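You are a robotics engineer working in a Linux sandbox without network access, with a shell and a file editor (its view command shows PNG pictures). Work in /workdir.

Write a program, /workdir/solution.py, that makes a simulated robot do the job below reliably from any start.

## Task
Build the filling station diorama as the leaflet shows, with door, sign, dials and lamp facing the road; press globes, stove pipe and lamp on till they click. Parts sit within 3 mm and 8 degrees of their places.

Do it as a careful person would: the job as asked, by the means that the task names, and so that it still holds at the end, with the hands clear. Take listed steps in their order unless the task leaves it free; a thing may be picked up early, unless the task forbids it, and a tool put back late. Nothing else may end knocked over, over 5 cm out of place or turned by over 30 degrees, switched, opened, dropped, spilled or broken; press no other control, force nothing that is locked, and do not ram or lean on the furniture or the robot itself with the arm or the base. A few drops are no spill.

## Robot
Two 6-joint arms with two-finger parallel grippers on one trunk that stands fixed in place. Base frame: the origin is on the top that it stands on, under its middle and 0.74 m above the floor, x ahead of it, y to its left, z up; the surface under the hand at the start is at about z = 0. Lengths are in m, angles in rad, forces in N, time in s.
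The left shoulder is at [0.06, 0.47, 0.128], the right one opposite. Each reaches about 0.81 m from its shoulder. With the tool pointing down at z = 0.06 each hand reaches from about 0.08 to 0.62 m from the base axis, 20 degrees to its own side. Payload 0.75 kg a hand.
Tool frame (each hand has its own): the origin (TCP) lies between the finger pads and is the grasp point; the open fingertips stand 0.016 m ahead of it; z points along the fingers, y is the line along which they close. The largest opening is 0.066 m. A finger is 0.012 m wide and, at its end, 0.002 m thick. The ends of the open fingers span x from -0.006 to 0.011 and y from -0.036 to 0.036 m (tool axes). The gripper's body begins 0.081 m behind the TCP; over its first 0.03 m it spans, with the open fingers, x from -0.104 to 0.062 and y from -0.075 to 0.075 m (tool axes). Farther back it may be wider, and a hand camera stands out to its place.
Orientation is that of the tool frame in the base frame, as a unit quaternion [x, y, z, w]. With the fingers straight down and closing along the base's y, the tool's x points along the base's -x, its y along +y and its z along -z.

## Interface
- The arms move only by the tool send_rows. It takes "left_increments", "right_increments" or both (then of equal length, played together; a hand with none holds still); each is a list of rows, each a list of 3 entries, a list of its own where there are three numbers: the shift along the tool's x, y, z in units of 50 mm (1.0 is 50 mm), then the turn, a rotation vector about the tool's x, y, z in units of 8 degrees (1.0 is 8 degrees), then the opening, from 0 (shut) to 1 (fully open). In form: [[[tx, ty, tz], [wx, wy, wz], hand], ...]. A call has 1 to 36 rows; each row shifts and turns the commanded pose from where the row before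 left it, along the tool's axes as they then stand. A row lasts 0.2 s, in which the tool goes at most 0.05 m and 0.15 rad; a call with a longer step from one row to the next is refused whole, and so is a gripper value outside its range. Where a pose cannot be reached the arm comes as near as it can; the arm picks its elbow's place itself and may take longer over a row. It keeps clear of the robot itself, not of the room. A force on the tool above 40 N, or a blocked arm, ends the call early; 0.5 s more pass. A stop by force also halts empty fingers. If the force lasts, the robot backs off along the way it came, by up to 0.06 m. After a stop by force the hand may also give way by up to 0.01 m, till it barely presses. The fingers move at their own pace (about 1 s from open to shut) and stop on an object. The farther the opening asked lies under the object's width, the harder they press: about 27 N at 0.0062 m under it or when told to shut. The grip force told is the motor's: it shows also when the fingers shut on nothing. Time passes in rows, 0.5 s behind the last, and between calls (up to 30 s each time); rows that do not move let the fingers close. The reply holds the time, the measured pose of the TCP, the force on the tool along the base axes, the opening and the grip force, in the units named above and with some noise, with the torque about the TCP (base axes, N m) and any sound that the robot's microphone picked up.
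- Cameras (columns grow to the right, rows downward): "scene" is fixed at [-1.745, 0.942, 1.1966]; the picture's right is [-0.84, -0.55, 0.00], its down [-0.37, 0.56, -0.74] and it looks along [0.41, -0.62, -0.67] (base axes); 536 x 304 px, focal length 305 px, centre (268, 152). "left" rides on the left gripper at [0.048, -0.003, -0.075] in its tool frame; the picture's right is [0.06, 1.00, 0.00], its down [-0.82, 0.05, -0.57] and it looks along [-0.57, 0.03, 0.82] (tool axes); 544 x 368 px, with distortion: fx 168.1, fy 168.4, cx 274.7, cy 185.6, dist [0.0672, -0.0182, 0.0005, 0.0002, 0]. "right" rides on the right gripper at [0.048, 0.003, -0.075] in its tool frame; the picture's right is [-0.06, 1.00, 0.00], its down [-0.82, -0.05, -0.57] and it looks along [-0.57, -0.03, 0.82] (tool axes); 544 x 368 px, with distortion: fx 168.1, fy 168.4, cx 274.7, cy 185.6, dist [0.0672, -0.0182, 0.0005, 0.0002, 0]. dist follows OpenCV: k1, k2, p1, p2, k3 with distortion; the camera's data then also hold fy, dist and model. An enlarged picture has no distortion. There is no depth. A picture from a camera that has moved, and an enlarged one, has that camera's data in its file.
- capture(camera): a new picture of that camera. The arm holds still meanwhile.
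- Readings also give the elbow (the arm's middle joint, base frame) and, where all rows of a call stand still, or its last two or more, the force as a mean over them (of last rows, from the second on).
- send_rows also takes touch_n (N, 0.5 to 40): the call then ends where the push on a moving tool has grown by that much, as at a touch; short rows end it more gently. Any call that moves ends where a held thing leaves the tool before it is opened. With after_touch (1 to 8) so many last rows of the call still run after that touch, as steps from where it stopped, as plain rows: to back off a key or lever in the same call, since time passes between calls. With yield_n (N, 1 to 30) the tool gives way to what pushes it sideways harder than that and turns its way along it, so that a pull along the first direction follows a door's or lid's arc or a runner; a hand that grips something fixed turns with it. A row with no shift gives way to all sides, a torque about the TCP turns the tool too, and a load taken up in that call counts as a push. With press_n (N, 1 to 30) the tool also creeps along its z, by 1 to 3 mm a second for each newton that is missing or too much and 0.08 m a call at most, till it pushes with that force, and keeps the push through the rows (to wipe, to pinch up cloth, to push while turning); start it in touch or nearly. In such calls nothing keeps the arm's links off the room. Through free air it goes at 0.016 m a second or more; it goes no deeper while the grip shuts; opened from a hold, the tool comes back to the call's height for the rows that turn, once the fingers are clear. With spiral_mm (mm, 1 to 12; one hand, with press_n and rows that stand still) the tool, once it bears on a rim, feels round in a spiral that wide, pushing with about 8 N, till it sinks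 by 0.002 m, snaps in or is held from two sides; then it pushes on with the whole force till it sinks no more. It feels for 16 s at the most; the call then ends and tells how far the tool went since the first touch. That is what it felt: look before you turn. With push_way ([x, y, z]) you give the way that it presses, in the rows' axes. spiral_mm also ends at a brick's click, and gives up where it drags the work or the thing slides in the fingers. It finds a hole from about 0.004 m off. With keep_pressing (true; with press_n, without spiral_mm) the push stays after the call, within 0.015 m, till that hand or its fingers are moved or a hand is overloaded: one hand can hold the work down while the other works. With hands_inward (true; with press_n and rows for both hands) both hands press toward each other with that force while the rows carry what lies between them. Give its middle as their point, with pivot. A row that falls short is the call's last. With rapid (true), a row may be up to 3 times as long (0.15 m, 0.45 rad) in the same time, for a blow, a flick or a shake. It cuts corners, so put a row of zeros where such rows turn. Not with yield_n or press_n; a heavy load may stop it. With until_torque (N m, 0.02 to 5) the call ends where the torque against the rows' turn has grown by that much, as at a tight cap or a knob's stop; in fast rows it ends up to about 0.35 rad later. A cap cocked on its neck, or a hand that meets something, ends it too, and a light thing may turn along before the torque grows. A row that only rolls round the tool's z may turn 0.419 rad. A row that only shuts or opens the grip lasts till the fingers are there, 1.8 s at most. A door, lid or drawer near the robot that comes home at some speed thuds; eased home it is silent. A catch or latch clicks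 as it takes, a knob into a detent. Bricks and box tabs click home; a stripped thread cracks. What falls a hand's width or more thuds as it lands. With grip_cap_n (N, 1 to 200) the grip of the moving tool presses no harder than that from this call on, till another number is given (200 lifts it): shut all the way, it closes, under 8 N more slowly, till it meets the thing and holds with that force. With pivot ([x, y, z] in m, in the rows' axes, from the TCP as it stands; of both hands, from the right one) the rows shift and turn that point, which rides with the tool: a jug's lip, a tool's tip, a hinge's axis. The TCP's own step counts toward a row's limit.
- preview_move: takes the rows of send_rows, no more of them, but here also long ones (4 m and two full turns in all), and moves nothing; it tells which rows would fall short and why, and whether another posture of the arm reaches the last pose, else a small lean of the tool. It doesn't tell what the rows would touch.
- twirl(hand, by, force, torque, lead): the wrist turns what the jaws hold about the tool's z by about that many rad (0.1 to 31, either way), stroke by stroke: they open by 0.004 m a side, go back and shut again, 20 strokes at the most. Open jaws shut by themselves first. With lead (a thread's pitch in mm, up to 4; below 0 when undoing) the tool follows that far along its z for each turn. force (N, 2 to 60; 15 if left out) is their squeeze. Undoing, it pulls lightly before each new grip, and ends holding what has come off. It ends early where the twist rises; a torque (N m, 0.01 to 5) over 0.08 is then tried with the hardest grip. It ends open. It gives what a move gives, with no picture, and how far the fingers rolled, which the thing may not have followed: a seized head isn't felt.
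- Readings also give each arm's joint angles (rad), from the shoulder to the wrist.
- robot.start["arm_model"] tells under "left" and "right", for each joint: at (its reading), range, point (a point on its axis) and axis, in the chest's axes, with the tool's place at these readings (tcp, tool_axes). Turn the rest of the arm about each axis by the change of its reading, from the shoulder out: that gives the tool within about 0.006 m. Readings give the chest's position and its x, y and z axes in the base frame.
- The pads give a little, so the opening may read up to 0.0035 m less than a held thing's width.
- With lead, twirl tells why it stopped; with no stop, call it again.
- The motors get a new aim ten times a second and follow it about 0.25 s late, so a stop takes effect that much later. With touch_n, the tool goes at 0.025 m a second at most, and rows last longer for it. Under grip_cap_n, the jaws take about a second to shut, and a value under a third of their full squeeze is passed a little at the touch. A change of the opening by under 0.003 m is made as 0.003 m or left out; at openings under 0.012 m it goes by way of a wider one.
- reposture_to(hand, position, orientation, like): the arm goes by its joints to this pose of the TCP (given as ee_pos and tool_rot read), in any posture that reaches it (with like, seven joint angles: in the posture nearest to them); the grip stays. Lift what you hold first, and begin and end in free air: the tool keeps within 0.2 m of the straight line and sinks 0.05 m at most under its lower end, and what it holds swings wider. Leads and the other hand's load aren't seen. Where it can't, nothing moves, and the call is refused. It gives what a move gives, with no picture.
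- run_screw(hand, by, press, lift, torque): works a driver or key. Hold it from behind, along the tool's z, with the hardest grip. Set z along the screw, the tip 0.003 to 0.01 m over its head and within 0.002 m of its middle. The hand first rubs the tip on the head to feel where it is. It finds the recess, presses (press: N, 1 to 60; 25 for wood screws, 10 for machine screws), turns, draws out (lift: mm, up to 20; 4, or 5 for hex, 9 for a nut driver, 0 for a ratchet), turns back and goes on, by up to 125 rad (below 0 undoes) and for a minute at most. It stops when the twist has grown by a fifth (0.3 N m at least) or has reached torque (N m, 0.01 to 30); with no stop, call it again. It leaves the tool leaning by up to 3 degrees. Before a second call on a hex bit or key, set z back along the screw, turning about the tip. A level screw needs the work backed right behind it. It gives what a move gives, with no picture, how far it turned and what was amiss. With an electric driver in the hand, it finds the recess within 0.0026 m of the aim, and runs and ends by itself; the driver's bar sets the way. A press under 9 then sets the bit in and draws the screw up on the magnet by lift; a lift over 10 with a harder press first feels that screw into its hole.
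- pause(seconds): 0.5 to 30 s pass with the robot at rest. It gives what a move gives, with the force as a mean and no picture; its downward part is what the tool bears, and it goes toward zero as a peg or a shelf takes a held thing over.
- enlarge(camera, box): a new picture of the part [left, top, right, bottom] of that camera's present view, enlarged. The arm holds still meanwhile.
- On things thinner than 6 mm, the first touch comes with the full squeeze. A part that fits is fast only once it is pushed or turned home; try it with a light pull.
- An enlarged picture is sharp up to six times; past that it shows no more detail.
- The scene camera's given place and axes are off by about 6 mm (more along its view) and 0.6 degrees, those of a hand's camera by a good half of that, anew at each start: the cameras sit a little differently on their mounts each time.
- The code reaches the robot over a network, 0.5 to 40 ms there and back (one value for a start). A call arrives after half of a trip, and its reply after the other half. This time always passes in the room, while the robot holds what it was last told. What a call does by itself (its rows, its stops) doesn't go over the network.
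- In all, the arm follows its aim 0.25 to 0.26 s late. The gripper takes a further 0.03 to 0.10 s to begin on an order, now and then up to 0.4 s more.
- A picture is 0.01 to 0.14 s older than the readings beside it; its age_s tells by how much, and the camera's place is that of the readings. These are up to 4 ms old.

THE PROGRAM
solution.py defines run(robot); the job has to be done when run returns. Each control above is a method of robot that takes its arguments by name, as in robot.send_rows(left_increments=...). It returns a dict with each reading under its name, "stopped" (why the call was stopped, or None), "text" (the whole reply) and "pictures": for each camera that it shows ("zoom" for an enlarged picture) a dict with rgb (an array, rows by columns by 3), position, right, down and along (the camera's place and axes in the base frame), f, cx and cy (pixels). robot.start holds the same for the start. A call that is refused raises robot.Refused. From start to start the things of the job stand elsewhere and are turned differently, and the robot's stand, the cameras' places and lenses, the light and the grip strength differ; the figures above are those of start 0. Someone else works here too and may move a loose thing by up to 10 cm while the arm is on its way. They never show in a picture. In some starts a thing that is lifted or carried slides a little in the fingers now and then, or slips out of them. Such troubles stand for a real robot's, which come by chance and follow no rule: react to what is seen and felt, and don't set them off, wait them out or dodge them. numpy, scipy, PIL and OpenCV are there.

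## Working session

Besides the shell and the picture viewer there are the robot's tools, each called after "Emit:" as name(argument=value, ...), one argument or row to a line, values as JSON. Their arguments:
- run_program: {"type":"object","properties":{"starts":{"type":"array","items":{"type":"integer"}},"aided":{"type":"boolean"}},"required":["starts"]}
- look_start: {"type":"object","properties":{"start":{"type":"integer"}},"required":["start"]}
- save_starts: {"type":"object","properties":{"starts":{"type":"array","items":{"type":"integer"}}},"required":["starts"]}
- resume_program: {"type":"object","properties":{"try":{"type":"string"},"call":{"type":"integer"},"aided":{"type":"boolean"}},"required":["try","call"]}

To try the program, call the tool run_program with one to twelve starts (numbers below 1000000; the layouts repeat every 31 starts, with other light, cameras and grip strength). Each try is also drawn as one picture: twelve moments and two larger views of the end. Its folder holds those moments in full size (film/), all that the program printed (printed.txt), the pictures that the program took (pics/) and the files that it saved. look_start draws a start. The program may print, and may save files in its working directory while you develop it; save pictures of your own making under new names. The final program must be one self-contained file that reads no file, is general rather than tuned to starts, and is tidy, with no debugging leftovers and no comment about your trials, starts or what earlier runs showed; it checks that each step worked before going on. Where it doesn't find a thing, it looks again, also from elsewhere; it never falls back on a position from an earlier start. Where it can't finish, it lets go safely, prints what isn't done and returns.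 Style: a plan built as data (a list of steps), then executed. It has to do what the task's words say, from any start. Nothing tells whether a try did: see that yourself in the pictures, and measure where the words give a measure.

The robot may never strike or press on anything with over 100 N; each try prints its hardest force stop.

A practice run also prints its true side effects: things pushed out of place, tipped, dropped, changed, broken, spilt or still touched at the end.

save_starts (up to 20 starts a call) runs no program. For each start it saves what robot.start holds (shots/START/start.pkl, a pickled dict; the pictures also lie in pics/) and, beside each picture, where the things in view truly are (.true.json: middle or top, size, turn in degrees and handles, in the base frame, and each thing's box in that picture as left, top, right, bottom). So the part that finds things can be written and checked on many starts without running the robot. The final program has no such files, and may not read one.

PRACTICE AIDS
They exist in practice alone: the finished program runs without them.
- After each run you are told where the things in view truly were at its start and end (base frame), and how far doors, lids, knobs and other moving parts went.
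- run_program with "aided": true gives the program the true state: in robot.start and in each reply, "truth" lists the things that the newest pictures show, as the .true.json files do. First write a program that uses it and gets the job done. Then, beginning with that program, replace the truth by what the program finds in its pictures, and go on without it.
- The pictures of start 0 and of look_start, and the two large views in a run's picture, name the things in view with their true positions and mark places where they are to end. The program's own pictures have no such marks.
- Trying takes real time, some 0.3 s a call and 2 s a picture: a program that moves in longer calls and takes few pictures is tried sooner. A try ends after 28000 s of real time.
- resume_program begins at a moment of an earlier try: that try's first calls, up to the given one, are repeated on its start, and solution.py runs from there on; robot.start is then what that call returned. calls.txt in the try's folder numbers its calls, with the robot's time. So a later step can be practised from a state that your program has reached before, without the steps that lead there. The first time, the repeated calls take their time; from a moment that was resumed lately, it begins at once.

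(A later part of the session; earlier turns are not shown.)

```bash
cd /workdir && cat src/35_detect.py
```

```text
# ---------------------------------------------------------------- the lie of the land

class Relief:
    """The height of the given bodies over each square millimetre of the table."""
    CORNER, SHAPE = np.array([-0.15, -0.8]), (1600, 900)
    MARGINS = np.array([0, 1, 2, 3, 5, 7, 9, 12, 16])

    def __init__(self, bodies):
        self.height = np.zeros(self.SHAPE, np.float32)
        tops = [(apply(b.pose, s.points), s.fillet) for b in bodies for s in b.model.firm]
        for points, fillet in sorted(tops, key=lambda top: top[0][:, 2].max() + top[1]):
            corners = (points[:, None, :2] + fillet * np.array([[1, 0], [0, 1], [-1, 0], [0, -1]])).reshape(-1, 2)
            hull = cv2.convexHull(np.int32((corners - self.CORNER) / MM * 16))
            cv2.fillConvexPoly(self.height, hull, float(points[:, 2].max() + fillet), shift=4)

    def cells(self, points):
        x, y = (np.clip(((points[..., k] - self.CORNER[k]) / MM + 0.5).astype(int), 0, self.SHAPE[1 - k] - 1)
                for k in (0, 1))
        return y, x

    def under(self, points):
        return self.height[self.cells(points)]

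    @cached_property
    def swollen(self):
        """The relief grown sideways by each of the margins, and upward by half as much."""
        grown, layers = self.height, []
        for margin in range(self.MARGINS[-1] + 1):
            if margin in self.MARGINS:
                layers.append(grown + np.float32(margin * MM / 2))
            grown = cv2.dilate(grown, cv2.getStructuringElement((cv2.MORPH_CROSS, cv2.MORPH_RECT)[margin % 2], (3, 3)))
        return np.stack(layers, -1)

    def room(self, points):
        """The margin that each point keeps from the relief; below zero if it lies inside."""
        clear = np.sum(points[..., 2:] > self.swollen[self.cells(points)], -1)
        return np.r_[-1, self.MARGINS][clear] * MM


@lru_cache(None)
def skin(model, count=200):
    """Points spread evenly over a model's surface, with their normals and paints, and its area."""
    rng = np.random.default_rng(0)
    body, hits, shadow = Body(model, np.eye(4)), [], []
    for way in unit(np.array([w for w in product((-1.0, 0.0, 1.0), repeat=3) if any(w)])):
        across = np.linalg.svd(way[None])[2][1:]
        eye = model.middle + 2.0 * way
        rays = unit(rng.uniform(-1, 1, (1500, 2)) @ across * model.radius - 2.0 * way)
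        dist, paint, normal, owner = cast([body], eye, rays)
        hits.append(np.c_[eye + dist[:, None] * rays, normal, paint][owner == 0])
        shadow.append(np.mean(owner == 0) * 4 * model.radius ** 2)
    hits = rng.permutation(np.concatenate(hits))[:12 * count]
    chosen, far = [0], np.full(len(hits), np.inf)
    while len(chosen) < count:
        far = np.minimum(far, np.sum((hits[:, :3] - hits[chosen[-1], :3]) ** 2, 1))
        chosen.append(int(far.argmax()))
    hits = hits[chosen]
    return hits[:, :3], hits[:, 3:6], hits[:, 6].astype(int), 4 * np.mean(shadow)


def settle(model, pose, ground):
    """The pose in which a part comes to rest on the ground, tipping from the given one."""
    points = np.concatenate([model.points, skin(model)[0]])
    pad = np.r_[model.pad, np.zeros(len(points) - len(model.pad))]
    centre = skin(model)[0].mean(0)
    for span in (4, 4, 4, 4, 1.5, 0.5):
        tilts = np.array([(a, b, 0) for a, b in product(np.linspace(-span, span, 5) * DEG, repeat=2)])
        rots = Rotation.from_rotvec(tilts).as_matrix() @ pose[:3, :3]
        middle = apply(pose, centre)
        world = (points - centre) @ rots.transpose(0, 2, 1) + middle
        lift = (ground.under(world) + pad - world[..., 2]).max(1)
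        best = np.argmin(lift + 0.3 * MM * np.linalg.norm(tilts, axis=1))
        pose = frame(rots[best], middle + lift[best] * Z - rots[best] @ centre)
    return pose


# ---------------------------------------------------------------- finding loose parts

class Clues:
    """What a view says for and against something standing in front of the known bodies."""
    STEP = 2

    def __init__(self, view, known):
        self.view = view
        u, v = np.meshgrid(*(np.arange(0, n, self.STEP, dtype=float) for n in view.size))
        self.pixels = np.stack([u, v], -1)
        coarse = self.pixels[::2, ::2]
        dist, paint, _, _ = cast(known + view.hand, view.eye, view.rays(coarse.reshape(-1, 2) + 1))
        dist, paint = (np.kron(x.reshape(coarse.shape[:2]), np.ones((2, 2), int))[:len(u), :u.shape[1]]
                       for x in (dist, paint))
        self.dist = cv2.erode(dist, np.ones((3, 3)))
        self.plain = cv2.morphologyEx(np.float32(paint), cv2.MORPH_GRADIENT, np.ones((3, 3))) == 0
        self.tones = tone(view.colours(self.pixels))
        fits = [likeness(self.tones, np.roll(paint, by, axis)) for by, axis in product((-1, 1), (0, 1))]
        self.usual = np.maximum(np.max(fits, 0), np.where(self.plain, 0.25, 0.5))
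        self.maps = {}

    def look_up(self, points):
        pixels, _ = self.view.project(points)
        u, v = (np.clip((pixels[..., k] / self.STEP + 0.5).astype(int), 0, self.dist.shape[1 - k] - 1) for k in (0, 1))
        open_to_view = np.linalg.norm(points - self.view.eye, axis=-1) < self.dist[v, u] + 8 * MM
        return v, u, self.view.inside(pixels) & open_to_view

    def worth(self, points):
        """How much the view counts for things at these points, by how large they show."""
        return np.minimum(self.view.f * MM / np.linalg.norm(points - self.view.eye, axis=-1), 1.2) ** 2

    def evidence(self, model):
        """For each of a model's paints, how much better than the known bodies it explains each pixel."""
        if model not in self.maps:
            self.maps[model] = np.stack([likeness(self.tones, k) - self.usual for k in np.unique(skin(model)[2])], -1)
        return self.maps[model]

    def colour(self, model, poses, count=200):
        """For each pose the share of the part's picture that is better explained by it, less the rest."""
        points, normals, paints, _ = skin(model)
        points, normals, which = points[:count], normals[:count], np.unique(paints, return_inverse=True)[1][:count]
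        world = apply(poses, points)
        facing = np.maximum(np.sum((normals @ poses[:, :3, :3].swapaxes(1, 2)) * unit(self.view.eye - world), -1), 0)
        v, u, seen = self.look_up(world)
        return 4 * np.mean(facing * seen * self.evidence(model)[v, u, which], 1)

    @cached_property
    def slope(self):
        light = cv2.GaussianBlur(tone(self.view.soft)[..., 0], (0, 0), 0.8)
        return np.stack(np.gradient(light)[::-1], -1)

    @cached_property
    def busy(self):
        """How much edge there is round each pixel that the known bodies don't account for."""
        steep = np.sum(self.slope[::self.STEP, ::self.STEP] ** 2, -1)
        return cv2.GaussianBlur(self.plain * steep / (steep + 0.015 ** 2), (0, 0), self.view.f / 70)

    def ring(self, centres, radius):
        """How clearly the outline of a ball shows at each of the centres."""
        sight = unit(centres - self.view.eye)
        first = unit(np.cross(sight, self.view.pose[:3, 0]))
        angle = np.arange(16)[:, None] * np.pi / 8
        points = centres[:, None] + radius * (np.cos(angle) * first[:, None] + np.sin(angle) * np.cross(sight, first)[:, None])
        pixels, _ = self.view.project(points)
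        outward = unit(pixels - pixels.mean(1, keepdims=True))
        u, v = (np.clip((pixels[..., k] + 0.5).astype(int), 0, self.view.size[k] - 1) for k in (0, 1))
        radial = np.sum(self.slope[v, u] * outward, -1) ** 2
        total = np.sum(self.slope[v, u] ** 2, -1)
        value = (1.6 * radial - 0.8 * total) / (total + 0.012 ** 2) - 0.1
        return np.mean(value * self.look_up(points)[2], 1)


def by_colour(model, poses, clues, count=200):
    middles = apply(poses, model.middle)
    values = np.zeros(len(poses))
    for c in clues:
        shows = c.view.inside(c.view.project(middles)[0], -15)
        values[shows] += c.worth(middles[shows]) * c.colour(model, poses[shows], count)
    return values


def lowest(kind):
    """How far a part's middle lies above the ground in each way that it may rest."""
    return -np.array([((kind.model.points - kind.model.middle) @ r[2] - kind.model.pad).min() for r in kind.rests])


def resting(kind, rests, places, ground):
    """Poses of a part lying in the numbered ways with its middle over places (x, y, turn)."""
    rots = Rotation.from_euler("z", places[:, 2:]).as_matrix() @ kind.rests[rests]
    spots = (skin(kind.model)[0][:12] - kind.model.middle) @ rots[:, :2].swapaxes(1, 2) + places[:, None, :2]
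    return frame(rots, np.c_[places[:, :2], ground.under(spots).mean(1) + lowest(kind)[rests]] - rots @ kind.model.middle)


def peaks(values, places, apart, count):
    """The numbers of the best few places that lie apart from one another."""
    values, chosen = values.copy(), []
    while len(chosen) < count and values.max(initial=-np.inf) > -np.inf:
        chosen.append(int(values.argmax()))
        values[np.linalg.norm(places - places[chosen[-1]], axis=1) < apart] = -np.inf
    return chosen


def attitudes(kind, poses):
    """Numbers that are alike for poses in which a part looks alike."""
    across = poses[:, :3, 0]
    by_turns = [0 * across, across, np.c_[across ** 2, 1.4 * across * np.roll(across, 1, axis=1)]]
    return np.c_[poses[:, :3, 2], by_turns[kind.turns]]


def lattice(area, step):
    x, y = np.meshgrid(*(np.arange(low, high, step) for low, high in zip(*area)))
    return np.c_[x.ravel(), y.ravel()]


def guess_balls(kind, clues, area, ground, count):
    """Likely poses of a globe: where a ball's outline shows, with its neck any way round."""
    def centres(places):
        return np.c_[places, ground.under(places) + BALL_RADIUS]

    coarse = centres(lattice(area, 4.5 * MM))
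    busy = 0
    for c in clues:
        v, u, seen = c.look_up(coarse)
        busy = np.maximum(busy, c.busy[v, u] * seen * np.minimum(2 * c.worth(coarse), 1))
    places = (coarse[np.argsort(-busy)[:1500], None, :2] + lattice([[-1.5, -1.5], [2, 2]], 1.5) * MM).reshape(-1, 2)
    balls = centres(places)
    values = sum(c.worth(balls) * c.ring(balls, BALL_RADIUS) for c in clues)
    good = np.argsort(-values)[:600]
    values = values[good] + 0.5 * by_colour(kind.model, frame(pos=balls[good] - BALL_HEIGHT * Z), clues, 60)
    rots = [kind.rests[0], kind.rests[2]] + [spin(Z * a) @ kind.rests[1] for a in np.arange(10) * np.pi / 5]
    return [[frame(rot, balls[good[k]] - rot @ (BALL_HEIGHT * Z)) for rot in rots]
            for k in peaks(values, places[good], 15 * MM, count)]


def proposals(kind, clues, area, ground, rng, count=6000):
    """Ways and places to lie in that put some point of a part behind a pixel of its colour."""
    points, _, paints, _ = skin(kind.model)
    which = np.unique(paints, return_inverse=True)[1]
    pool = []
    for c in clues:
        strength = cv2.erode(c.evidence(kind.model), np.ones((2, 2))).reshape(*c.dist.shape, -1) * np.bincount(which) / len(which)
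        v, u, paint = np.nonzero(strength > 0.02)
        rays = c.view.rays(c.pixels[v, u])
        spots = c.view.eye + rays * ((c.view.eye[2] - 0.025) / np.maximum(-rays[:, 2], 1e-3))[:, None]
        near = np.all((spots[:, :2] > area[0] - 0.06) & (spots[:, :2] < area[1] + 0.06), 1)
        near &= c.dist[v, u] > 0.8 * np.linalg.norm(spots - c.view.eye, axis=1)
        pool.append(np.c_[np.tile(c.view.eye, (len(u), 1)), rays, paint, strength[v, u, paint]][near])
    pool = np.concatenate(pool)
    if not len(pool):
        return np.zeros(0, int), np.zeros((0, 3))
    pool = pool[rng.choice(len(pool), count, p=pool[:, 7] / pool[:, 7].sum())]
    eyes, rays, paint = pool[:, :3], pool[:, 3:6], pool[:, 6].astype(int)
    first = np.searchsorted(np.sort(which), paint)
    anchors = points[np.argsort(which)[first + rng.integers(np.bincount(which)[paint])]] - kind.model.middle
    rests, turns = rng.integers(len(kind.rests), size=count), rng.uniform(-np.pi, np.pi, (count, 1))
    anchors = (Rotation.from_euler("z", turns).as_matrix() @ kind.rests[rests] @ anchors[..., None])[..., 0]
    floor = 0.0
    for _ in range(2):
        height = floor + lowest(kind)[rests] + anchors[:, 2]
        middles = eyes + rays * ((height - eyes[:, 2]) / rays[:, 2])[:, None] - anchors
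        floor = ground.under(middles)
    inside = np.all((middles[:, :2] > area[0]) & (middles[:, :2] < area[1]), 1)
    return rests[inside], np.c_[middles[:, :2], turns][inside]


def guess(kind, clues, area, ground, count):
    """Likely poses of a part by its colours, in groups that share a place."""
    if kind.ball:
        return guess_balls(kind, clues, area, ground, count)
    rng, model, groups = np.random.default_rng(0), kind.model, []
    all_rests, all_places = proposals(kind, clues, area, ground, rng)
    if not len(all_rests):
        return groups
    all_values = by_colour(model, resting(kind, all_rests, all_places, ground), clues, 40)
    for k in peaks(all_values, all_places[:, :2], model.radius, count):
        near = np.linalg.norm(all_places[:, :2] - all_places[k, :2], axis=1) < model.radius
        rests, places, values = all_rests[near], all_places[near], all_values[near]
        poses = resting(kind, rests, places, ground)
        for jitter, points in ((1.2, 50), (0.8, 70), (0.45, 100), (0.25, 200)):
            keep = peaks(values, attitudes(kind, poses), 0.6, 12)
            rests, places = np.repeat(rests[keep], 300 // len(keep)), np.repeat(places[keep], 300 // len(keep), 0)
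            noise = rng.normal(size=places.shape) * jitter * [4 * MM, 4 * MM, 6 * MM / model.radius]
            noise[::300 // len(keep)] = 0
            places = places + noise
            poses = resting(kind, rests, places, ground)
            values = by_colour(model, poses, clues, points)
        keep = peaks(values, attitudes(kind, poses), 0.6, 6)
        groups.append([poses[j] for j in keep if values[j] >= values[keep[0]] - 0.35 * abs(values[keep[0]])])
    return groups


@dataclass
class Find:
    pose: np.ndarray
    cov: np.ndarray
    edges: float
    colour: float

    @property
    def merit(self):
        return self.edges + 0.5 * self.colour


def examine(kind, pose, clues, known, ground, doubt=(3 * MM, 8.0)):
    """Fits a part that rests on the ground to the views, beginning at the given pose."""
    views, model = [c.view for c in clues], kind.model
    shifts, turns = doubt
    for _ in range(2):
        body = Body(model, settle(model, pose, ground))
        found = fit(views, [body], known, body.middle, spread([shifts, shifts, 0.8 * MM], [2, 2, turns]), spacing=5.0)
        pose, shifts, turns = found.move @ body.pose, 1.5 * MM, 3.0
        if found.support < 0.15:
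            break
    points = apply(pose, skin(model)[0])
    shown = sum(c.worth(points[0]) * c.look_up(points)[2].mean() for c in clues)
    colour = by_colour(model, pose[None], clues)[0] / max(shown, 0.3)
    return Find(pose, found.cov, found.support * min(1.0, found.count / 25), colour)


def best_clues(model, pose, clues, count):
    points = apply(pose, skin(model)[0])
    worth = np.array([c.worth(points[0]) * c.look_up(points)[2].mean() ** 2 for c in clues])
    return [clues[k] for k in np.argsort(-worth)[:count] if worth[k] > 0.3 * worth.max()]


def search(kind, clues, known, ground, area, count):
    """The best fit at each of the few most likely places in an area, best first."""
    finds = []
    for poses in guess(kind, clues, area, ground, count):
        near = best_clues(kind.model, poses[0], clues, 3)
        if near:
            finds.append(max((examine(kind, pose, near, known, ground) for pose in poses), key=lambda f: f.merit))
    return sorted(finds, key=lambda f: -f.merit)
```

```bash
cd /workdir && cat src/40_kin.py src/45_belief.py src/50_arm.py
```

```text
# ---------------------------------------------------------------- the arms' build
# Six angles: waist, shoulder, elbow, forearm roll, wrist pitch, wrist roll.

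SHOULDER = {"left": np.array([0.06, 0.47, 0.128]), "right": np.array([0.06, -0.47, 0.128])}
JOINT_AXES = np.array([Z, Y, Y, Z, Y, Z])
LINKS = np.array([[0, 0, 0], [0.05955, 0, 0.3], [0, 0, 0.3], [0, 0, 0], [0, 0, 0], [0, 0, 0.2]])
LOWEST = np.array([-2.6, -0.6, 0.45, -2.9, 0.3, -2.95])
HIGHEST = np.array([2.6, 1.17, 2.62, 2.9, 2.12, 2.95])
DEAD_BAND = np.array([3, 12, 5, 3, 4, 3]) / 1000
STIFFNESS = np.array([43, 265, 227, 10.4, 37, 10.4])
WIDEST, FINGER_TIP, FINGER_MIDDLE, FINGER_LEAN = 0.066, 0.016, 0.0039, 0.11
FINGER_BASE = ((-28, 28), (6, 34), (-76, -45))
HOUSING_BOXES = [((-30, 32), (-78, 78), (-108, -76)), ((25, 62), (-19, 19), (-90, -68)),
                 ((-104, -28), (-24, 24), (-135, -92)), ((-30, 30), (-30, 30), (-230, -135))]
FINGER, HOUSING = finger_model(), Model([box(*bounds, "other") for bounds in HOUSING_BOXES])
MIRROR = np.diag([1.0, -1, 1, 1])


def forward(hand, q):
    """The tool's pose for one set of angles or a stack of them, and its step for a turn of each joint."""
    rot, pos, points, axes = np.eye(3), SHOULDER[hand] + 0 * q[..., :3], [], []
    for k, (axis, link) in enumerate(zip(JOINT_AXES, LINKS)):
        rot = rot @ Rotation.from_rotvec(q[..., k, None] * axis).as_matrix()
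        points.append(pos)
        axes.append(rot @ axis)
        pos = pos + rot @ link
    jac = np.stack([np.concatenate([np.cross(a, pos - p), a], -1) for a, p in zip(axes, points)], -1)
    return frame(rot, pos), jac


def joints(hand, poses):
    """Joint angles for one pose or a stack of them; out of reach, the elbow angle is too small."""
    rot = poses[..., :3, :3]
    x, y, z = np.moveaxis(poses[..., :3, 3] - LINKS[5, 2] * rot[..., 2] - SHOULDER[hand], -1, 0)
    waist, out = np.arctan2(y, x), np.hypot(x, y)
    upper, lower, crook = norm(LINKS[1]), LINKS[2, 2], np.arctan2(LINKS[1, 0], LINKS[1, 2])
    bend = np.arccos(np.clip((out ** 2 + z ** 2 - upper ** 2 - lower ** 2) / (2 * upper * lower), -1, 1))
    shoulder = np.arctan2(out, z) - np.arctan2(lower * np.sin(bend), upper + lower * np.cos(bend)) - crook
    cw, sw, cp, sp = np.cos(waist), np.sin(waist), np.cos(shoulder + bend + crook), np.sin(shoulder + bend + crook)
    forearm = np.stack([np.stack([cw * cp, sw * cp, -sp], -1), np.stack([-sw, cw, 0 * sp], -1),
                        np.stack([cw * sp, sw * sp, cp], -1)], -2)
    m = forearm @ rot
    return np.stack([waist, shoulder, bend + crook, np.arctan2(m[..., 1, 2], m[..., 0, 2]),
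                     np.arccos(np.clip(m[..., 2, 2], -1, 1)), np.arctan2(m[..., 2, 1], -m[..., 2, 0])], -1)


def slack(q):
    """How far the joints are from the ends of their comfortable range; below zero outside it."""
    return np.minimum(q - LOWEST, HIGHEST - q).min(-1)


def fingers(tool, opening):
    return [Body(FINGER, tool @ side @ shift(y=opening / 2)) for side in (np.eye(4), MIRROR)]


def gripper(tool, opening):
    return fingers(tool, opening) + [Body(HOUSING, tool)]


def shell(x, y, z, spacing=21):
    """Points on the faces of a box (mm)."""
    spans = [np.linspace(a, b, int(np.ceil((b - a) / spacing)) + 1) for a, b in (x, y, z)]
    return np.array([p for p in product(*spans) if p[0] in x or p[1] in y or p[2] in z]) * MM


def finger_span(back):
    """Where a finger begins and ends along the tool's x, at a distance behind its tip."""
    return -1.6 * MM - 0.39 * back, 9.4 * MM + 0.19 * back


def shut_hull():
    """Points on the shut gripper: where each lies, the room it needs, and how it moves as the fingers open."""
    rows = [(*point, 7 * MM, 0) for bounds in HOUSING_BOXES for point in shell(*bounds)]
    rows += [(x, side * y, z, 4 * MM, side / 2) for x, y, z in shell(*FINGER_BASE, 16) for side in (-1, 1)]
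    for back, side in product(np.array([0, 3, 6, 10, 14, 19, 25, 32, 40, 50, 60]) * MM, (-1, 1)):
        inner, outer = FINGER_LEAN * back, min(2 * MM + 0.47 * back, 9 * MM + 0.3 * back)
        rows += [(x, side * y, FINGER_TIP - back, 0.08 * max(back - 10 * MM, 0), side / 2)
                 for x in np.linspace(*finger_span(back), 4) for y in (inner, outer)]
    rows = np.array(rows)
    return rows[:, :3], rows[:, 3], rows[:, 4:] * Y


HULL, HULL_NEEDS, HULL_OPENS = shut_hull()


def hull(opening):
    """Points on the gripper, for one opening or for each of a list."""
    return HULL + np.asarray(opening)[..., None, None] * HULL_OPENS


# ---------------------------------------------------------------- what is believed, and how firmly

class Belief:
    """One Kalman filter over the errors of all its members: arms, cameras, base and parts."""

    def __init__(self):
        self.cov, self.members = np.zeros((0, 0)), []

    def enrol(self, member, cov):
        self.cov = block_diag(self.cov, cov)
        self.members.append(member)
        return slice(len(self.cov) - len(cov), len(self.cov))

    def reset(self, block, cov):
        self.cov[block, :] = self.cov[:, block] = 0
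        self.cov[block, block] = cov

    def relative(self, thing, other, about):
        """The step of a thing against another about a point, per unit of each error, and its covariance."""
        jac = carry(about) @ (thing.motion() - other.motion())
        return jac, jac @ self.cov @ jac.T

    def learn(self, thing, other, about, measure, noise):
        """Takes in a measurement of a thing against another; `measure` turns a prior covariance into a Fit."""
        jac, known = self.relative(thing, other, about)
        found = measure(known + noise)
        if found.support:
            gain = self.cov @ jac.T @ np.linalg.inv(known + noise)
            exact = self.cov @ jac.T @ np.linalg.inv(known + 1e-4 * noise)
            wanted = inv(other.pose) @ nudge(jac @ gain @ gap(found.move, np.eye(4), about), about) @ thing.pose
            self.cov -= gain @ (known + noise - found.cov) @ gain.T
            self.cov = (self.cov + self.cov.T) / 2
            for _ in range(3):
                errors = exact @ gap(other.pose @ wanted, thing.pose, about)
                for member in self.members:
                    member.correct(errors[member.block])
        return found


class Thing:
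    """Something rigid that rides on a parent, or stands in the room. Its error is a step in the parent's axes."""

    def __init__(self, belief, model, parent=None, pose=np.eye(4), cov=np.zeros((6, 6))):
        self.belief, self.model = belief, model
        self.centre = np.zeros(3) if model is None else model.middle
        self.block = belief.enrol(self, cov)
        self.put(parent, pose, cov)

    def put(self, parent, pose, cov):
        self.parent, self.local = parent, pose if parent is None else inv(parent.pose) @ pose
        self.belief.reset(self.block, cov)

    def loosen(self, cov):
        self.belief.cov[self.block, self.block] += cov

    def correct(self, step):
        self.local = nudge(step, apply(self.local, self.centre)) @ self.local

    @property
    def pose(self):
        return self.local if self.parent is None else self.parent.pose @ self.local

    @property
    def middle(self):
        return apply(self.pose, self.centre)

    def motion(self):
        """The thing's step about the room's origin per unit of each error."""
        if self.parent is None:
            jac, axes = np.zeros((6, len(self.belief.cov))), np.eye(3)
        else:
            jac, axes = self.parent.motion(), self.parent.pose[:3, :3]
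        jac[:, self.block] = carry(-self.middle) @ block_diag(axes, axes)
        return jac


# ---------------------------------------------------------------- moving an arm

class Setback(Exception):
    """A step didn't go as planned; it may be tried again."""


def line(start, end, shares):
    """Poses along the straight way from one pose to another."""
    step = gap(end, start, start[:3, 3])
    shares = np.asarray(shares)[:, None]
    return frame(Rotation.from_rotvec(shares * step[3:]).as_matrix() @ start[:3, :3], start[:3, 3] + shares * step[:3])


def eased(count):
    """Shares of a way for so many rows, with a soft start and end."""
    return 0.5 - 0.5 * np.cos(np.arange(1, count + 1) * np.pi / count)


class Arm:
    """One arm. Its joints truly stand at their readings plus an offset, some play, and a sag under load.

    `pose` is the tool's true pose as far as it is known. `lead` is how far the command lies ahead
    of the readings: friction holds each joint still till that exceeds its dead band."""
    OFFSET, PLAY, SAG = 2.2 * DEG, 0.12 * DEG, 0.02

    def __init__(self, room, hand):
        self.room, self.hand, self.belief = room, hand, room.belief
        self.errors, self.mount = np.zeros((3, 6)), np.eye(4)
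        joint_cov = np.diag(np.repeat([self.OFFSET, self.PLAY, self.SAG], 6) ** 2)
        self.block = self.belief.enrol(self, block_diag(joint_cov, spread(2 * MM, 0.15)))
        self.lead, self.held, self.parked = np.zeros(6), None, False
        self.q = joints(hand, self.read_pose(room.robot.start))
        self.read(room.robot.start)
        self.asked = self.opening
        self.lens = room.robot.start["pictures"][hand]
        mounted = inv(self.read_pose(room.robot.start)) @ View(self.lens).pose
        self.camera = Thing(self.belief, None, self, self.pose @ mounted, spread(3.5 * MM, 0.35))
        self.jaws = Thing(self.belief, None, self, self.pose)

    def read_pose(self, reply):
        return frame(Rotation.from_quat(reply[self.hand + "_tool_rot"]).as_matrix(), reply[self.hand + "_ee_pos"])

    def read(self, reply):
        q = joints(self.hand, self.read_pose(reply))
        kept = np.exp(-np.abs(q - self.q).sum() / 1.5)
        play = slice(self.block.start + 6, self.block.start + 12)
        self.belief.cov[play] *= kept
        self.belief.cov[:, play] *= kept
        self.belief.cov[play, play] += (1 - kept ** 2) * self.PLAY ** 2 * np.eye(6)
        self.errors[1] *= kept
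        self.q, self.opening = q, reply[self.hand + "_finger_gap"]
        self.force = np.array(reply[self.hand + "_wrist_force"])
        self.lever = forward(self.hand, q)[1][2]
        self.correct(np.zeros(24))

    def correct(self, step):
        self.errors += step[:18].reshape(3, 6)
        self.mount = nudge(step[18:], SHOULDER[self.hand]) @ self.mount
        pose, self.jac = forward(self.hand, self.q + self.errors[0] + self.errors[1] + self.errors[2] * self.lever)
        self.pose = self.mount @ pose

    def loosen_mount(self):
        """Lets the arm's stand take up what the board's place, once settled on, is off by."""
        mount = slice(self.block.start + 18, self.block.stop)
        self.belief.cov[mount, mount] += spread([0.015, 0.015, 0], 0)

    def motion(self):
        jac = np.zeros((6, len(self.belief.cov)))
        by_joint = carry(-self.pose[:3, 3]) @ self.jac
        jac[:, self.block] = np.c_[by_joint, by_joint, by_joint * self.lever, carry(-SHOULDER[self.hand])]
        return jac

    def aim(self, poses):
        """The readings at which the tool truly stands at a pose, or at each of a stack."""
        q = joints(self.hand, inv(self.mount) @ poses)
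        return q - self.errors[0] - self.errors[1] - self.errors[2] * forward(self.hand, q)[1][..., 2, :]

    def reaches(self, poses):
        return slack(joints(self.hand, inv(self.mount) @ poses) - self.errors[0])

    def place_at(self, q):
        """The tool's true pose at given readings."""
        return self.mount @ forward(self.hand, q + self.errors[0] + self.errors[2] * forward(self.hand, q)[1][..., 2, :])[0]

    def send(self, commands, openings=None, **options):
        """Plays rows that take the commanded joints through the given angles. Returns the last reply."""
        poses = forward(self.hand, np.vstack([self.q + self.lead, commands]))[0]
        steps = inv(poses[:-1]) @ poses[1:]
        openings = np.full(len(steps), self.asked) if openings is None else np.asarray(openings)
        rows = [[(step[:3, 3] / 0.05).tolist(), (rotvec(step) / (8 * DEG)).tolist(), float(np.clip(width / WIDEST, 0, 1))]
                for step, width in zip(steps, openings)]
        self.asked, self.parked = openings[-1], False
        for first in range(0, len(rows), 36):
            reply = self.room.call("send_rows", **{self.hand + "_increments": rows[first:first + 36]}, **options)
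            if reply["stopped"]:
                break
        self.lead = np.zeros(6) if reply["stopped"] else commands[-1] - self.q
        return reply

    def follow(self, path, **options):
        """Takes the readings through the given angles, with each command a dead band ahead."""
        lead, commands = np.clip(self.lead, -DEAD_BAND, DEAD_BAND), []
        for before, after in zip(np.vstack([self.q, path]), path):
            lead = np.clip(lead + 8 * (after - before), -DEAD_BAND, DEAD_BAND)
            commands.append(after + lead)
        return self.send(np.array(commands), **options), lead

    def go(self, path):
        """Follows a path through free air."""
        reply, lead = self.follow(path)
        if reply["stopped"]:
            raise Setback(f"the {self.hand} arm was stopped: {reply['stopped']}")
        self.lead = np.clip(self.lead, np.where(lead >= DEAD_BAND, 0.5, -1) * DEAD_BAND,
                            np.where(lead <= -DEAD_BAND, -0.5, 1) * DEAD_BAND)

    def straight(self, pose, pace):
        """The readings along the straight way to a pose, at no more than `pace` metres a row."""
        step = gap(pose, self.pose, self.pose[:3, 3])
        return self.aim(line(self.pose, pose, eased(int(1.6 * max(norm(step[:3]) / pace, norm(step[3:]) / 0.1)) + 1)))

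    def glide(self, pose, pace=0.02):
        if self.reaches(pose) < -0.12:
            raise Setback(f"the {self.hand} arm cannot reach there")
        self.go(self.straight(pose, pace))

    def miss(self, pose, point):
        """The step that is left to a pose, about a point."""
        return gap(pose, self.pose, point)

    def close_in(self, pose, within, point=None, tries=6):
        """Corrects the tool's pose till a point that rides on it lies within a distance of its aim."""
        local = np.zeros(3) if point is None else apply(inv(self.pose), point)
        for _ in range(tries):
            left = self.miss(pose, apply(self.pose, local))
            if norm(left[:3]) < within and norm(left[3:]) < 0.5 * DEG + 5 * within:
                break
            self.glide(pose)

    def swing(self, corners):
        """Moves joint by joint through a list of postures."""
        path = []
        for start, end in zip([self.q] + corners, corners):
            shares = np.linspace(0, 1, 21)[:, None]
            poses = forward(self.hand, start + shares * (end - start))[0]
            steps = inv(poses[:-1]) @ poses[1:]
            longest = max(np.linalg.norm(steps[:, :3, 3], axis=1).max() / 0.042, np.linalg.norm(rotvec(steps), axis=1).max() / 0.125)
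            path.extend(start + eased(int(32 * longest) + 1)[:, None] * (end - start))
        self.go(np.array(path))

    def grip(self, opening, **options):
        lead = self.lead
        self.send(np.tile(self.q + lead, (2, 1)), [opening, opening], **options)

    def bear(self, force, point, rows=3):
        """Leans on what the tool touches at a point, with a force beyond the joints' friction."""
        torque = self.jac.T @ np.r_[force, np.cross(point - self.pose[:3, 3], force)]
        lead = torque / STIFFNESS + DEAD_BAND * np.tanh(torque / STIFFNESS / DEAD_BAND)
        return self.send(self.q + self.lead + np.outer(np.arange(1, rows + 1) / rows, lead - self.lead))
```

```bash
cd /workdir && cat src/55_room.py src/58_parts.py src/60_survey.py src/90_plan.py
```

```text
# ---------------------------------------------------------------- the room: looking and finding a way

DOWN = np.diag([-1.0, 1, -1])
PICTURE_NOISE = spread(0.12 * MM, 0.08)


def leaning(azimuth, tilt, roll):
    """Tool orientations whose fingers lean by `tilt` toward `azimuth`, rolled about the fingers."""
    angles = np.stack(np.broadcast_arrays(azimuth, -np.asarray(tilt)), -1).reshape(-1, 2)
    rolls = np.broadcast_arrays(azimuth, tilt, roll)[2].reshape(-1, 1)
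    return Rotation.from_euler("ZY", angles).as_matrix() @ DOWN @ Rotation.from_euler("z", rolls).as_matrix()


class Room:
    """The robot and all that is known to stand round it."""

    def __init__(self, robot):
        self.robot, self.belief, self.arms = robot, Belief(), {}
        self.arms = {hand: Arm(self, hand) for hand in HANDS}
        self.table = Body(table_model(), np.eye(4))
        self.board = Thing(self.belief, board_model())
        self.base = Thing(self.belief, base_model())
        self.parts, self.bounds = [], []

    def call(self, control, **arguments):
        try:
            reply = getattr(self.robot, control)(**arguments)
        except self.robot.Refused as refusal:
            raise Setback(f"{control} was refused: {refusal}") from refusal
        for arm in self.arms.values():
            if arm.hand + "_ee_pos" in reply:
                arm.read(reply)
        return reply

    def other(self, arm):
        return self.arms[HANDS[arm.hand == HANDS[0]]]

    def bodies(self, without=()):
        """All that shows in a picture, but for the hands."""
        things = [self.table, self.board, self.base] + [p for p in self.parts if p.found] + [p.rack for p in self.parts if p.rack]
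        return [Body(t.model, t.pose) for t in things if t not in without]

    def relief(self, without=()):
        held = [arm.held for arm in self.arms.values()]
        return Relief(self.bodies([*without, *held]) + self.bounds)

    # ------------------------------------------------------------ pictures

    def view(self, arm, picture):
        view = View(picture)
        view.arm = arm
        self.aim_view(view)
        view.balance(self.bodies())
        return view

    def aim_view(self, view):
        arm, other = view.arm, self.other(view.arm)
        view.pose, view.hand = arm.camera.pose, fingers(arm.pose, arm.opening) + gripper(other.pose, other.opening)

    def snap(self, arm, points=None):
        """A picture from a hand's camera: the whole view, or an enlargement that holds the given points."""
        if points is None:
            return self.view(arm, self.call("capture", camera=arm.hand)["pictures"][arm.hand])
        lens = arm.lens
        local = apply(inv(arm.camera.pose), points)
        size = np.array(lens["rgb"].shape[1::-1])
        pixels = local[:, :2] / np.maximum(local[:, 2:], 0.02) * lens["f"] + [lens["cx"], lens["cy"]]
        low, high = np.clip(pixels.min(0), 0, size), np.clip(pixels.max(0), 0, size)
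        span = size * np.clip(((high - low) / size).max(), 1 / 6, 1)
        corner = np.clip((low + high - span) / 2, 0, size - span)
        return self.enlarge(arm, [int(round(n)) for n in (*corner, *(corner + span))])

    def enlarge(self, arm, part):
        return self.view(arm, self.call("enlarge", camera=arm.hand, box=part)["pictures"]["zoom"])

    def observe(self, view, thing, riders=(), least=0.15, widen=1.5):
        """Fits a thing, with what rides on it, to a view, and learns from that."""
        bodies = [Body(t.model, t.pose) for t in (thing, *riders)]
        others = self.bodies([thing, *riders])
        about = view.eye + 0.15 * view.pose[:3, 2] if thing in (self.board, self.base) else thing.middle

        def measure(cov):
            found = fit([view], bodies, others, about, cov * widen)
            if found.support < least or found.count < 12:
                found.support = 0.0
            return found

        found = self.belief.learn(thing, view.arm.camera, about, measure, PICTURE_NOISE)
        self.aim_view(view)
        return found

    def calibrate(self, view):
        """Learns from the fingers in a view how the camera sits on the hand."""
        arm, hand = view.arm, view.hand[:2]
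        view.hand = []
        found = self.belief.learn(arm.jaws, arm.camera, view.eye, lambda cov: fit([view], hand, [], view.eye, cov), PICTURE_NOISE)
        self.aim_view(view)
        return found

    def orient(self, view):
        """Learns from base and board in a view where the camera is."""
        built = [p for p in self.parts if p.placed]
        return self.observe(view, self.base, built), self.observe(view, self.board)

    def look(self, arm, points=None):
        view = self.snap(arm, points)
        self.orient(view)
        return view

    # ------------------------------------------------------------ ways through free air

    def route(self, arm, goal):
        """Postures that lead to a goal posture, rising as far as it takes to keep clear."""
        points, needs = hull(max(arm.opening, arm.asked)), HULL_NEEDS
        if arm.held:
            load = apply(arm.held.local, np.concatenate([skin(arm.held.model)[0], arm.held.model.points[::4]]))
            points, needs = np.concatenate([points, load]), np.r_[needs, np.zeros(len(load))]
        relief, end, best = self.relief(), arm.place_at(goal), (-np.inf, None)
        rises = sorted(product((0, 0.04, 0.08, 0.13, 0.19), repeat=2), key=sum)
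        for rise in rises:
            raised = [np.clip(arm.aim(shift(z=up) @ pose), LOWEST, HIGHEST) for up, pose in zip(rise, (arm.pose, end))]
            corners = [q for q, up in zip(raised, rise) if up] + [goal]
            path = np.concatenate([np.linspace(a, b, int(np.abs(b - a).max() / 0.025) + 2)
                                   for a, b in zip([arm.q] + corners, corners)])
            poses = arm.place_at(path)
            room = (relief.room(apply(poses, points)) - needs / 2).min(1)
            to_start, to_end = (np.linalg.norm(poses[:, :3, 3] - p[:3, 3], axis=1) for p in (arm.pose, end))
            wanted = np.minimum(np.minimum(room[0] + 0.2 * to_start, room[-1] + 0.2 * to_end) - 4 * MM, 10 * MM)
            spare = (room - wanted).min()
            if spare > best[0]:
                best = spare, corners
            if spare >= 0:
                break
        return best[1]

    def travel(self, arm, pose):
        """Takes a hand to a pose through free air, after the other one has made way."""
        self.park(self.other(arm))
        arm.swing(self.route(arm, arm.aim(pose)))

    def park(self, arm):
        """Takes a hand to its own side, from where its camera watches the base."""
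        if not arm.parked:
            side = np.sign(SHOULDER[arm.hand][1])
            spot = np.array([0.27, side * 0.42, 0.2])
            way = self.base.middle - spot
            arm.swing(self.route(arm, arm.aim(frame(leaning(np.arctan2(way[1], way[0]), 35 * DEG, 0)[0], spot))))
            arm.parked = True


@dataclass(frozen=True)
class Step:
    """One part's place on its host: position (mm), turn (degrees), and how far it slides down onto it (mm)."""
    name: str
    kind: str
    host: str
    at: tuple
    depth: float
    turn: float = 0.0
    clicks: bool = False


class Part(Thing):
    def __init__(self, room, step):
        self.step, self.name, self.kind = step, step.name, KINDS[step.kind]
        super().__init__(room.belief, self.kind.model)
        self.host = next((p for p in room.parts if p.name == step.host), room.base)
        self.found, self.placed, self.rack, self.mishaps = False, False, None, 0.0

    @property
    def seat(self):
        return self.host.pose @ shift(*np.array(self.step.at) * MM) @ turn(Z, self.step.turn * DEG)


# ---------------------------------------------------------------- finding the base and the parts

TABLE_AREA = np.array([[0.08, -0.58], [0.62, 0.55]])


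def station_kind():
    """The board with the base on it, for telling roughly where both are."""
    top = 9 + 16
    return Kind(Model([box(390, 150, (0, 9), "mat"), box(140, (-80, 100), (9, top), "paving"),
                       decal("+z", top, (138, (-79, -60)), "road"), decal("+z", top, ((-113, -17), (21, 82)), "floor"),
                       decal("+z", top, ((-1, 138), (38, 99)), "grass")]), [UPRIGHT], 1)


def find_station(room, views):
    """Finds board and base in the first views; from then on the arms are measured against the board."""
    points, normals, paints, _ = skin(station_kind().model, 900)
    points, paints = points[normals[:, 2] > 0.9], paints[normals[:, 2] > 0.9]
    kinds, which, counts = np.unique(paints, return_inverse=True, return_counts=True)
    weights = (counts ** -0.5)[which]
    clues = [Clues(view, [room.table]) for view in views]
    maps = [cv2.blur(np.stack([likeness(c.tones, k) - 0.25 for k in kinds], -1), (3, 3)) for c in clues]
    rng = np.random.default_rng(0)
    places = rng.uniform([0.2, -0.3, -np.pi], [0.55, 0.3, np.pi], (6000, 3))
    for jitter in (1.0, 0.6, 0.3, 0.15, 0.07, 0.0):
        poses = frame(Rotation.from_euler("z", places[:, 2:]).as_matrix(), np.c_[places[:, :2], 0 * places[:, 0]])
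        values = 0
        for c, evidence in zip(clues, maps):
            v, u, seen = c.look_up(apply(poses, points))
            values = values + (evidence[v, u, which] * seen) @ weights
        keep = np.argsort(-values)[:20]
        places = np.repeat(places[keep], 40, 0) + rng.normal(size=(800, 3)) * jitter * [0.025, 0.025, 0.15]
    pose = poses[keep[0]] @ shift(z=9 * MM)
    room.board.put(None, pose, spread([0.02, 0.02, 0], [0, 0, 4]))
    room.base.put(room.board, pose @ shift(y=0.01), spread([3 * MM, 3 * MM, 0.1 * MM], [0.05, 0.05, 1]))
    return min(room.observe(view, room.base, widen=1.0).support for view in views)


def scan_poses(room, arm):
    """Poses from which a hand's camera sees its half of the table, strip by strip."""
    side = np.sign(SHOULDER[arm.hand][1])
    middle = room.board.middle
    return [frame(leaning(0, tilt * DEG, 0)[0], [x, middle[1] + side * 0.27, 0.19])
            for x, tilt in ((0.2, 0), (middle[0] - 0.01, 0), (middle[0] + 0.08, 12))]


def set_out(room):
    """Finds board and base in the first pictures, and returns those."""
    views = [room.view(arm, arm.lens) for arm in room.arms.values()]
    for view in views:
        room.calibrate(view)
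    find_station(room, views)
    for view in views:
        view.balance(room.bodies())
        room.orient(view)
    room.board.put(None, room.board.pose, np.zeros((6, 6)))
    for arm in room.arms.values():
        arm.loosen_mount()
    room.bounds = [Body(keep_out_model(), room.board.pose)] + [Body(plinth_model(), shift(*p[:2])) for p in SHOULDER.values()]
    return views


def scan(room, arm):
    views = []
    for pose in scan_poses(room, arm):
        room.travel(arm, pose)
        room.look(arm)
        for half in ([0, 0, 290, 196], [254, 0, 544, 196]):
            views.append(room.enlarge(arm, half))
            room.orient(views[-1])
    room.park(arm)
    return views + [room.look(arm)]


def lay(room, part, pose, doubt=(1.5 * MM, 3.0)):
    """Notes that a part lies loose at a pose."""
    shifts, turns = doubt
    part.put(room.board, pose, spread([shifts, shifts, 0.6 * MM], [1.0, 1.0, turns]) * (4 if part.kind.ball else 1))
    part.found, part.placed = True, False


def seek(room, part, views, area, count):
    """The best fits of a part in some views, within an area."""
    kind = part.kind.in_rack if part.kind.racked else part.kind
    known = room.bodies([part, part.rack]) + room.bounds
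    ground = Relief([room.board, room.base])
    return search(kind, [Clues(view, known) for view in views], known, ground, area, count)


def take_stock(room, views, parts):
    """Finds loose parts in views of the table, the plainest ones first."""
    for part in sorted(parts, key=lambda p: list(KINDS).index(p.step.kind)):
        finds = seek(room, part, views, TABLE_AREA, 3)
        if finds and finds[0].merit > 0.3:
            lay(room, part, finds[0].pose)
            part.rack = Body(part.kind.rack, part.pose) if part.kind.racked else None


# ---------------------------------------------------------------- the job, in the leaflet's order

PLAN = [
    Step("counter", "counter", "base", (-65.05, 44.1, 16.1), 8),
    Step("left side wall", "side", "base", (-115.2, 41.3, 16.1), 75, turn=90),
    Step("right side wall", "side", "base", (-15.0, 41.3, 16.1), 75, turn=90),
    Step("back wall", "back", "base", (-65.1, 72.35, 16.1), 75),
    Step("shop front", "front", "base", (-65.1, 10.3, 16.1), 75),
    Step("roof", "roof", "base", (-65.1, 41.3, 92.1), 7),
    Step("stove pipe", "pipe", "roof", (40.0, 20.05, 9.1), 8, clicks=True),
    Step("sign", "sign", "roof", (0, -30.85, 9.1), 7.7),
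    Step("oil drum", "drum", "base", (31.95, 46.2, 16.1), 8),
    Step("fence", "fence", "base", (80.1, 75.4, 16.1), 9),
    Step("pump island", "island", "base", (55.05, -45.9, 16.1), 8),
    Step("red pump", "red pump", "pump island", (-23, 0, 10.8), 9),
    Step("yellow pump", "yellow pump", "pump island", (23, 0, 10.8), 9),
    Step("lamp", "lamp", "base", (118.0, 21.75, 16.1), 9, clicks=True),
    Step("red pump's globe", "globe", "red pump", (0, 0, 53.8), 7, clicks=True),
    Step("yellow pump's globe", "globe", "yellow pump", (0, 0, 53.8), 7, clicks=True),
]
```

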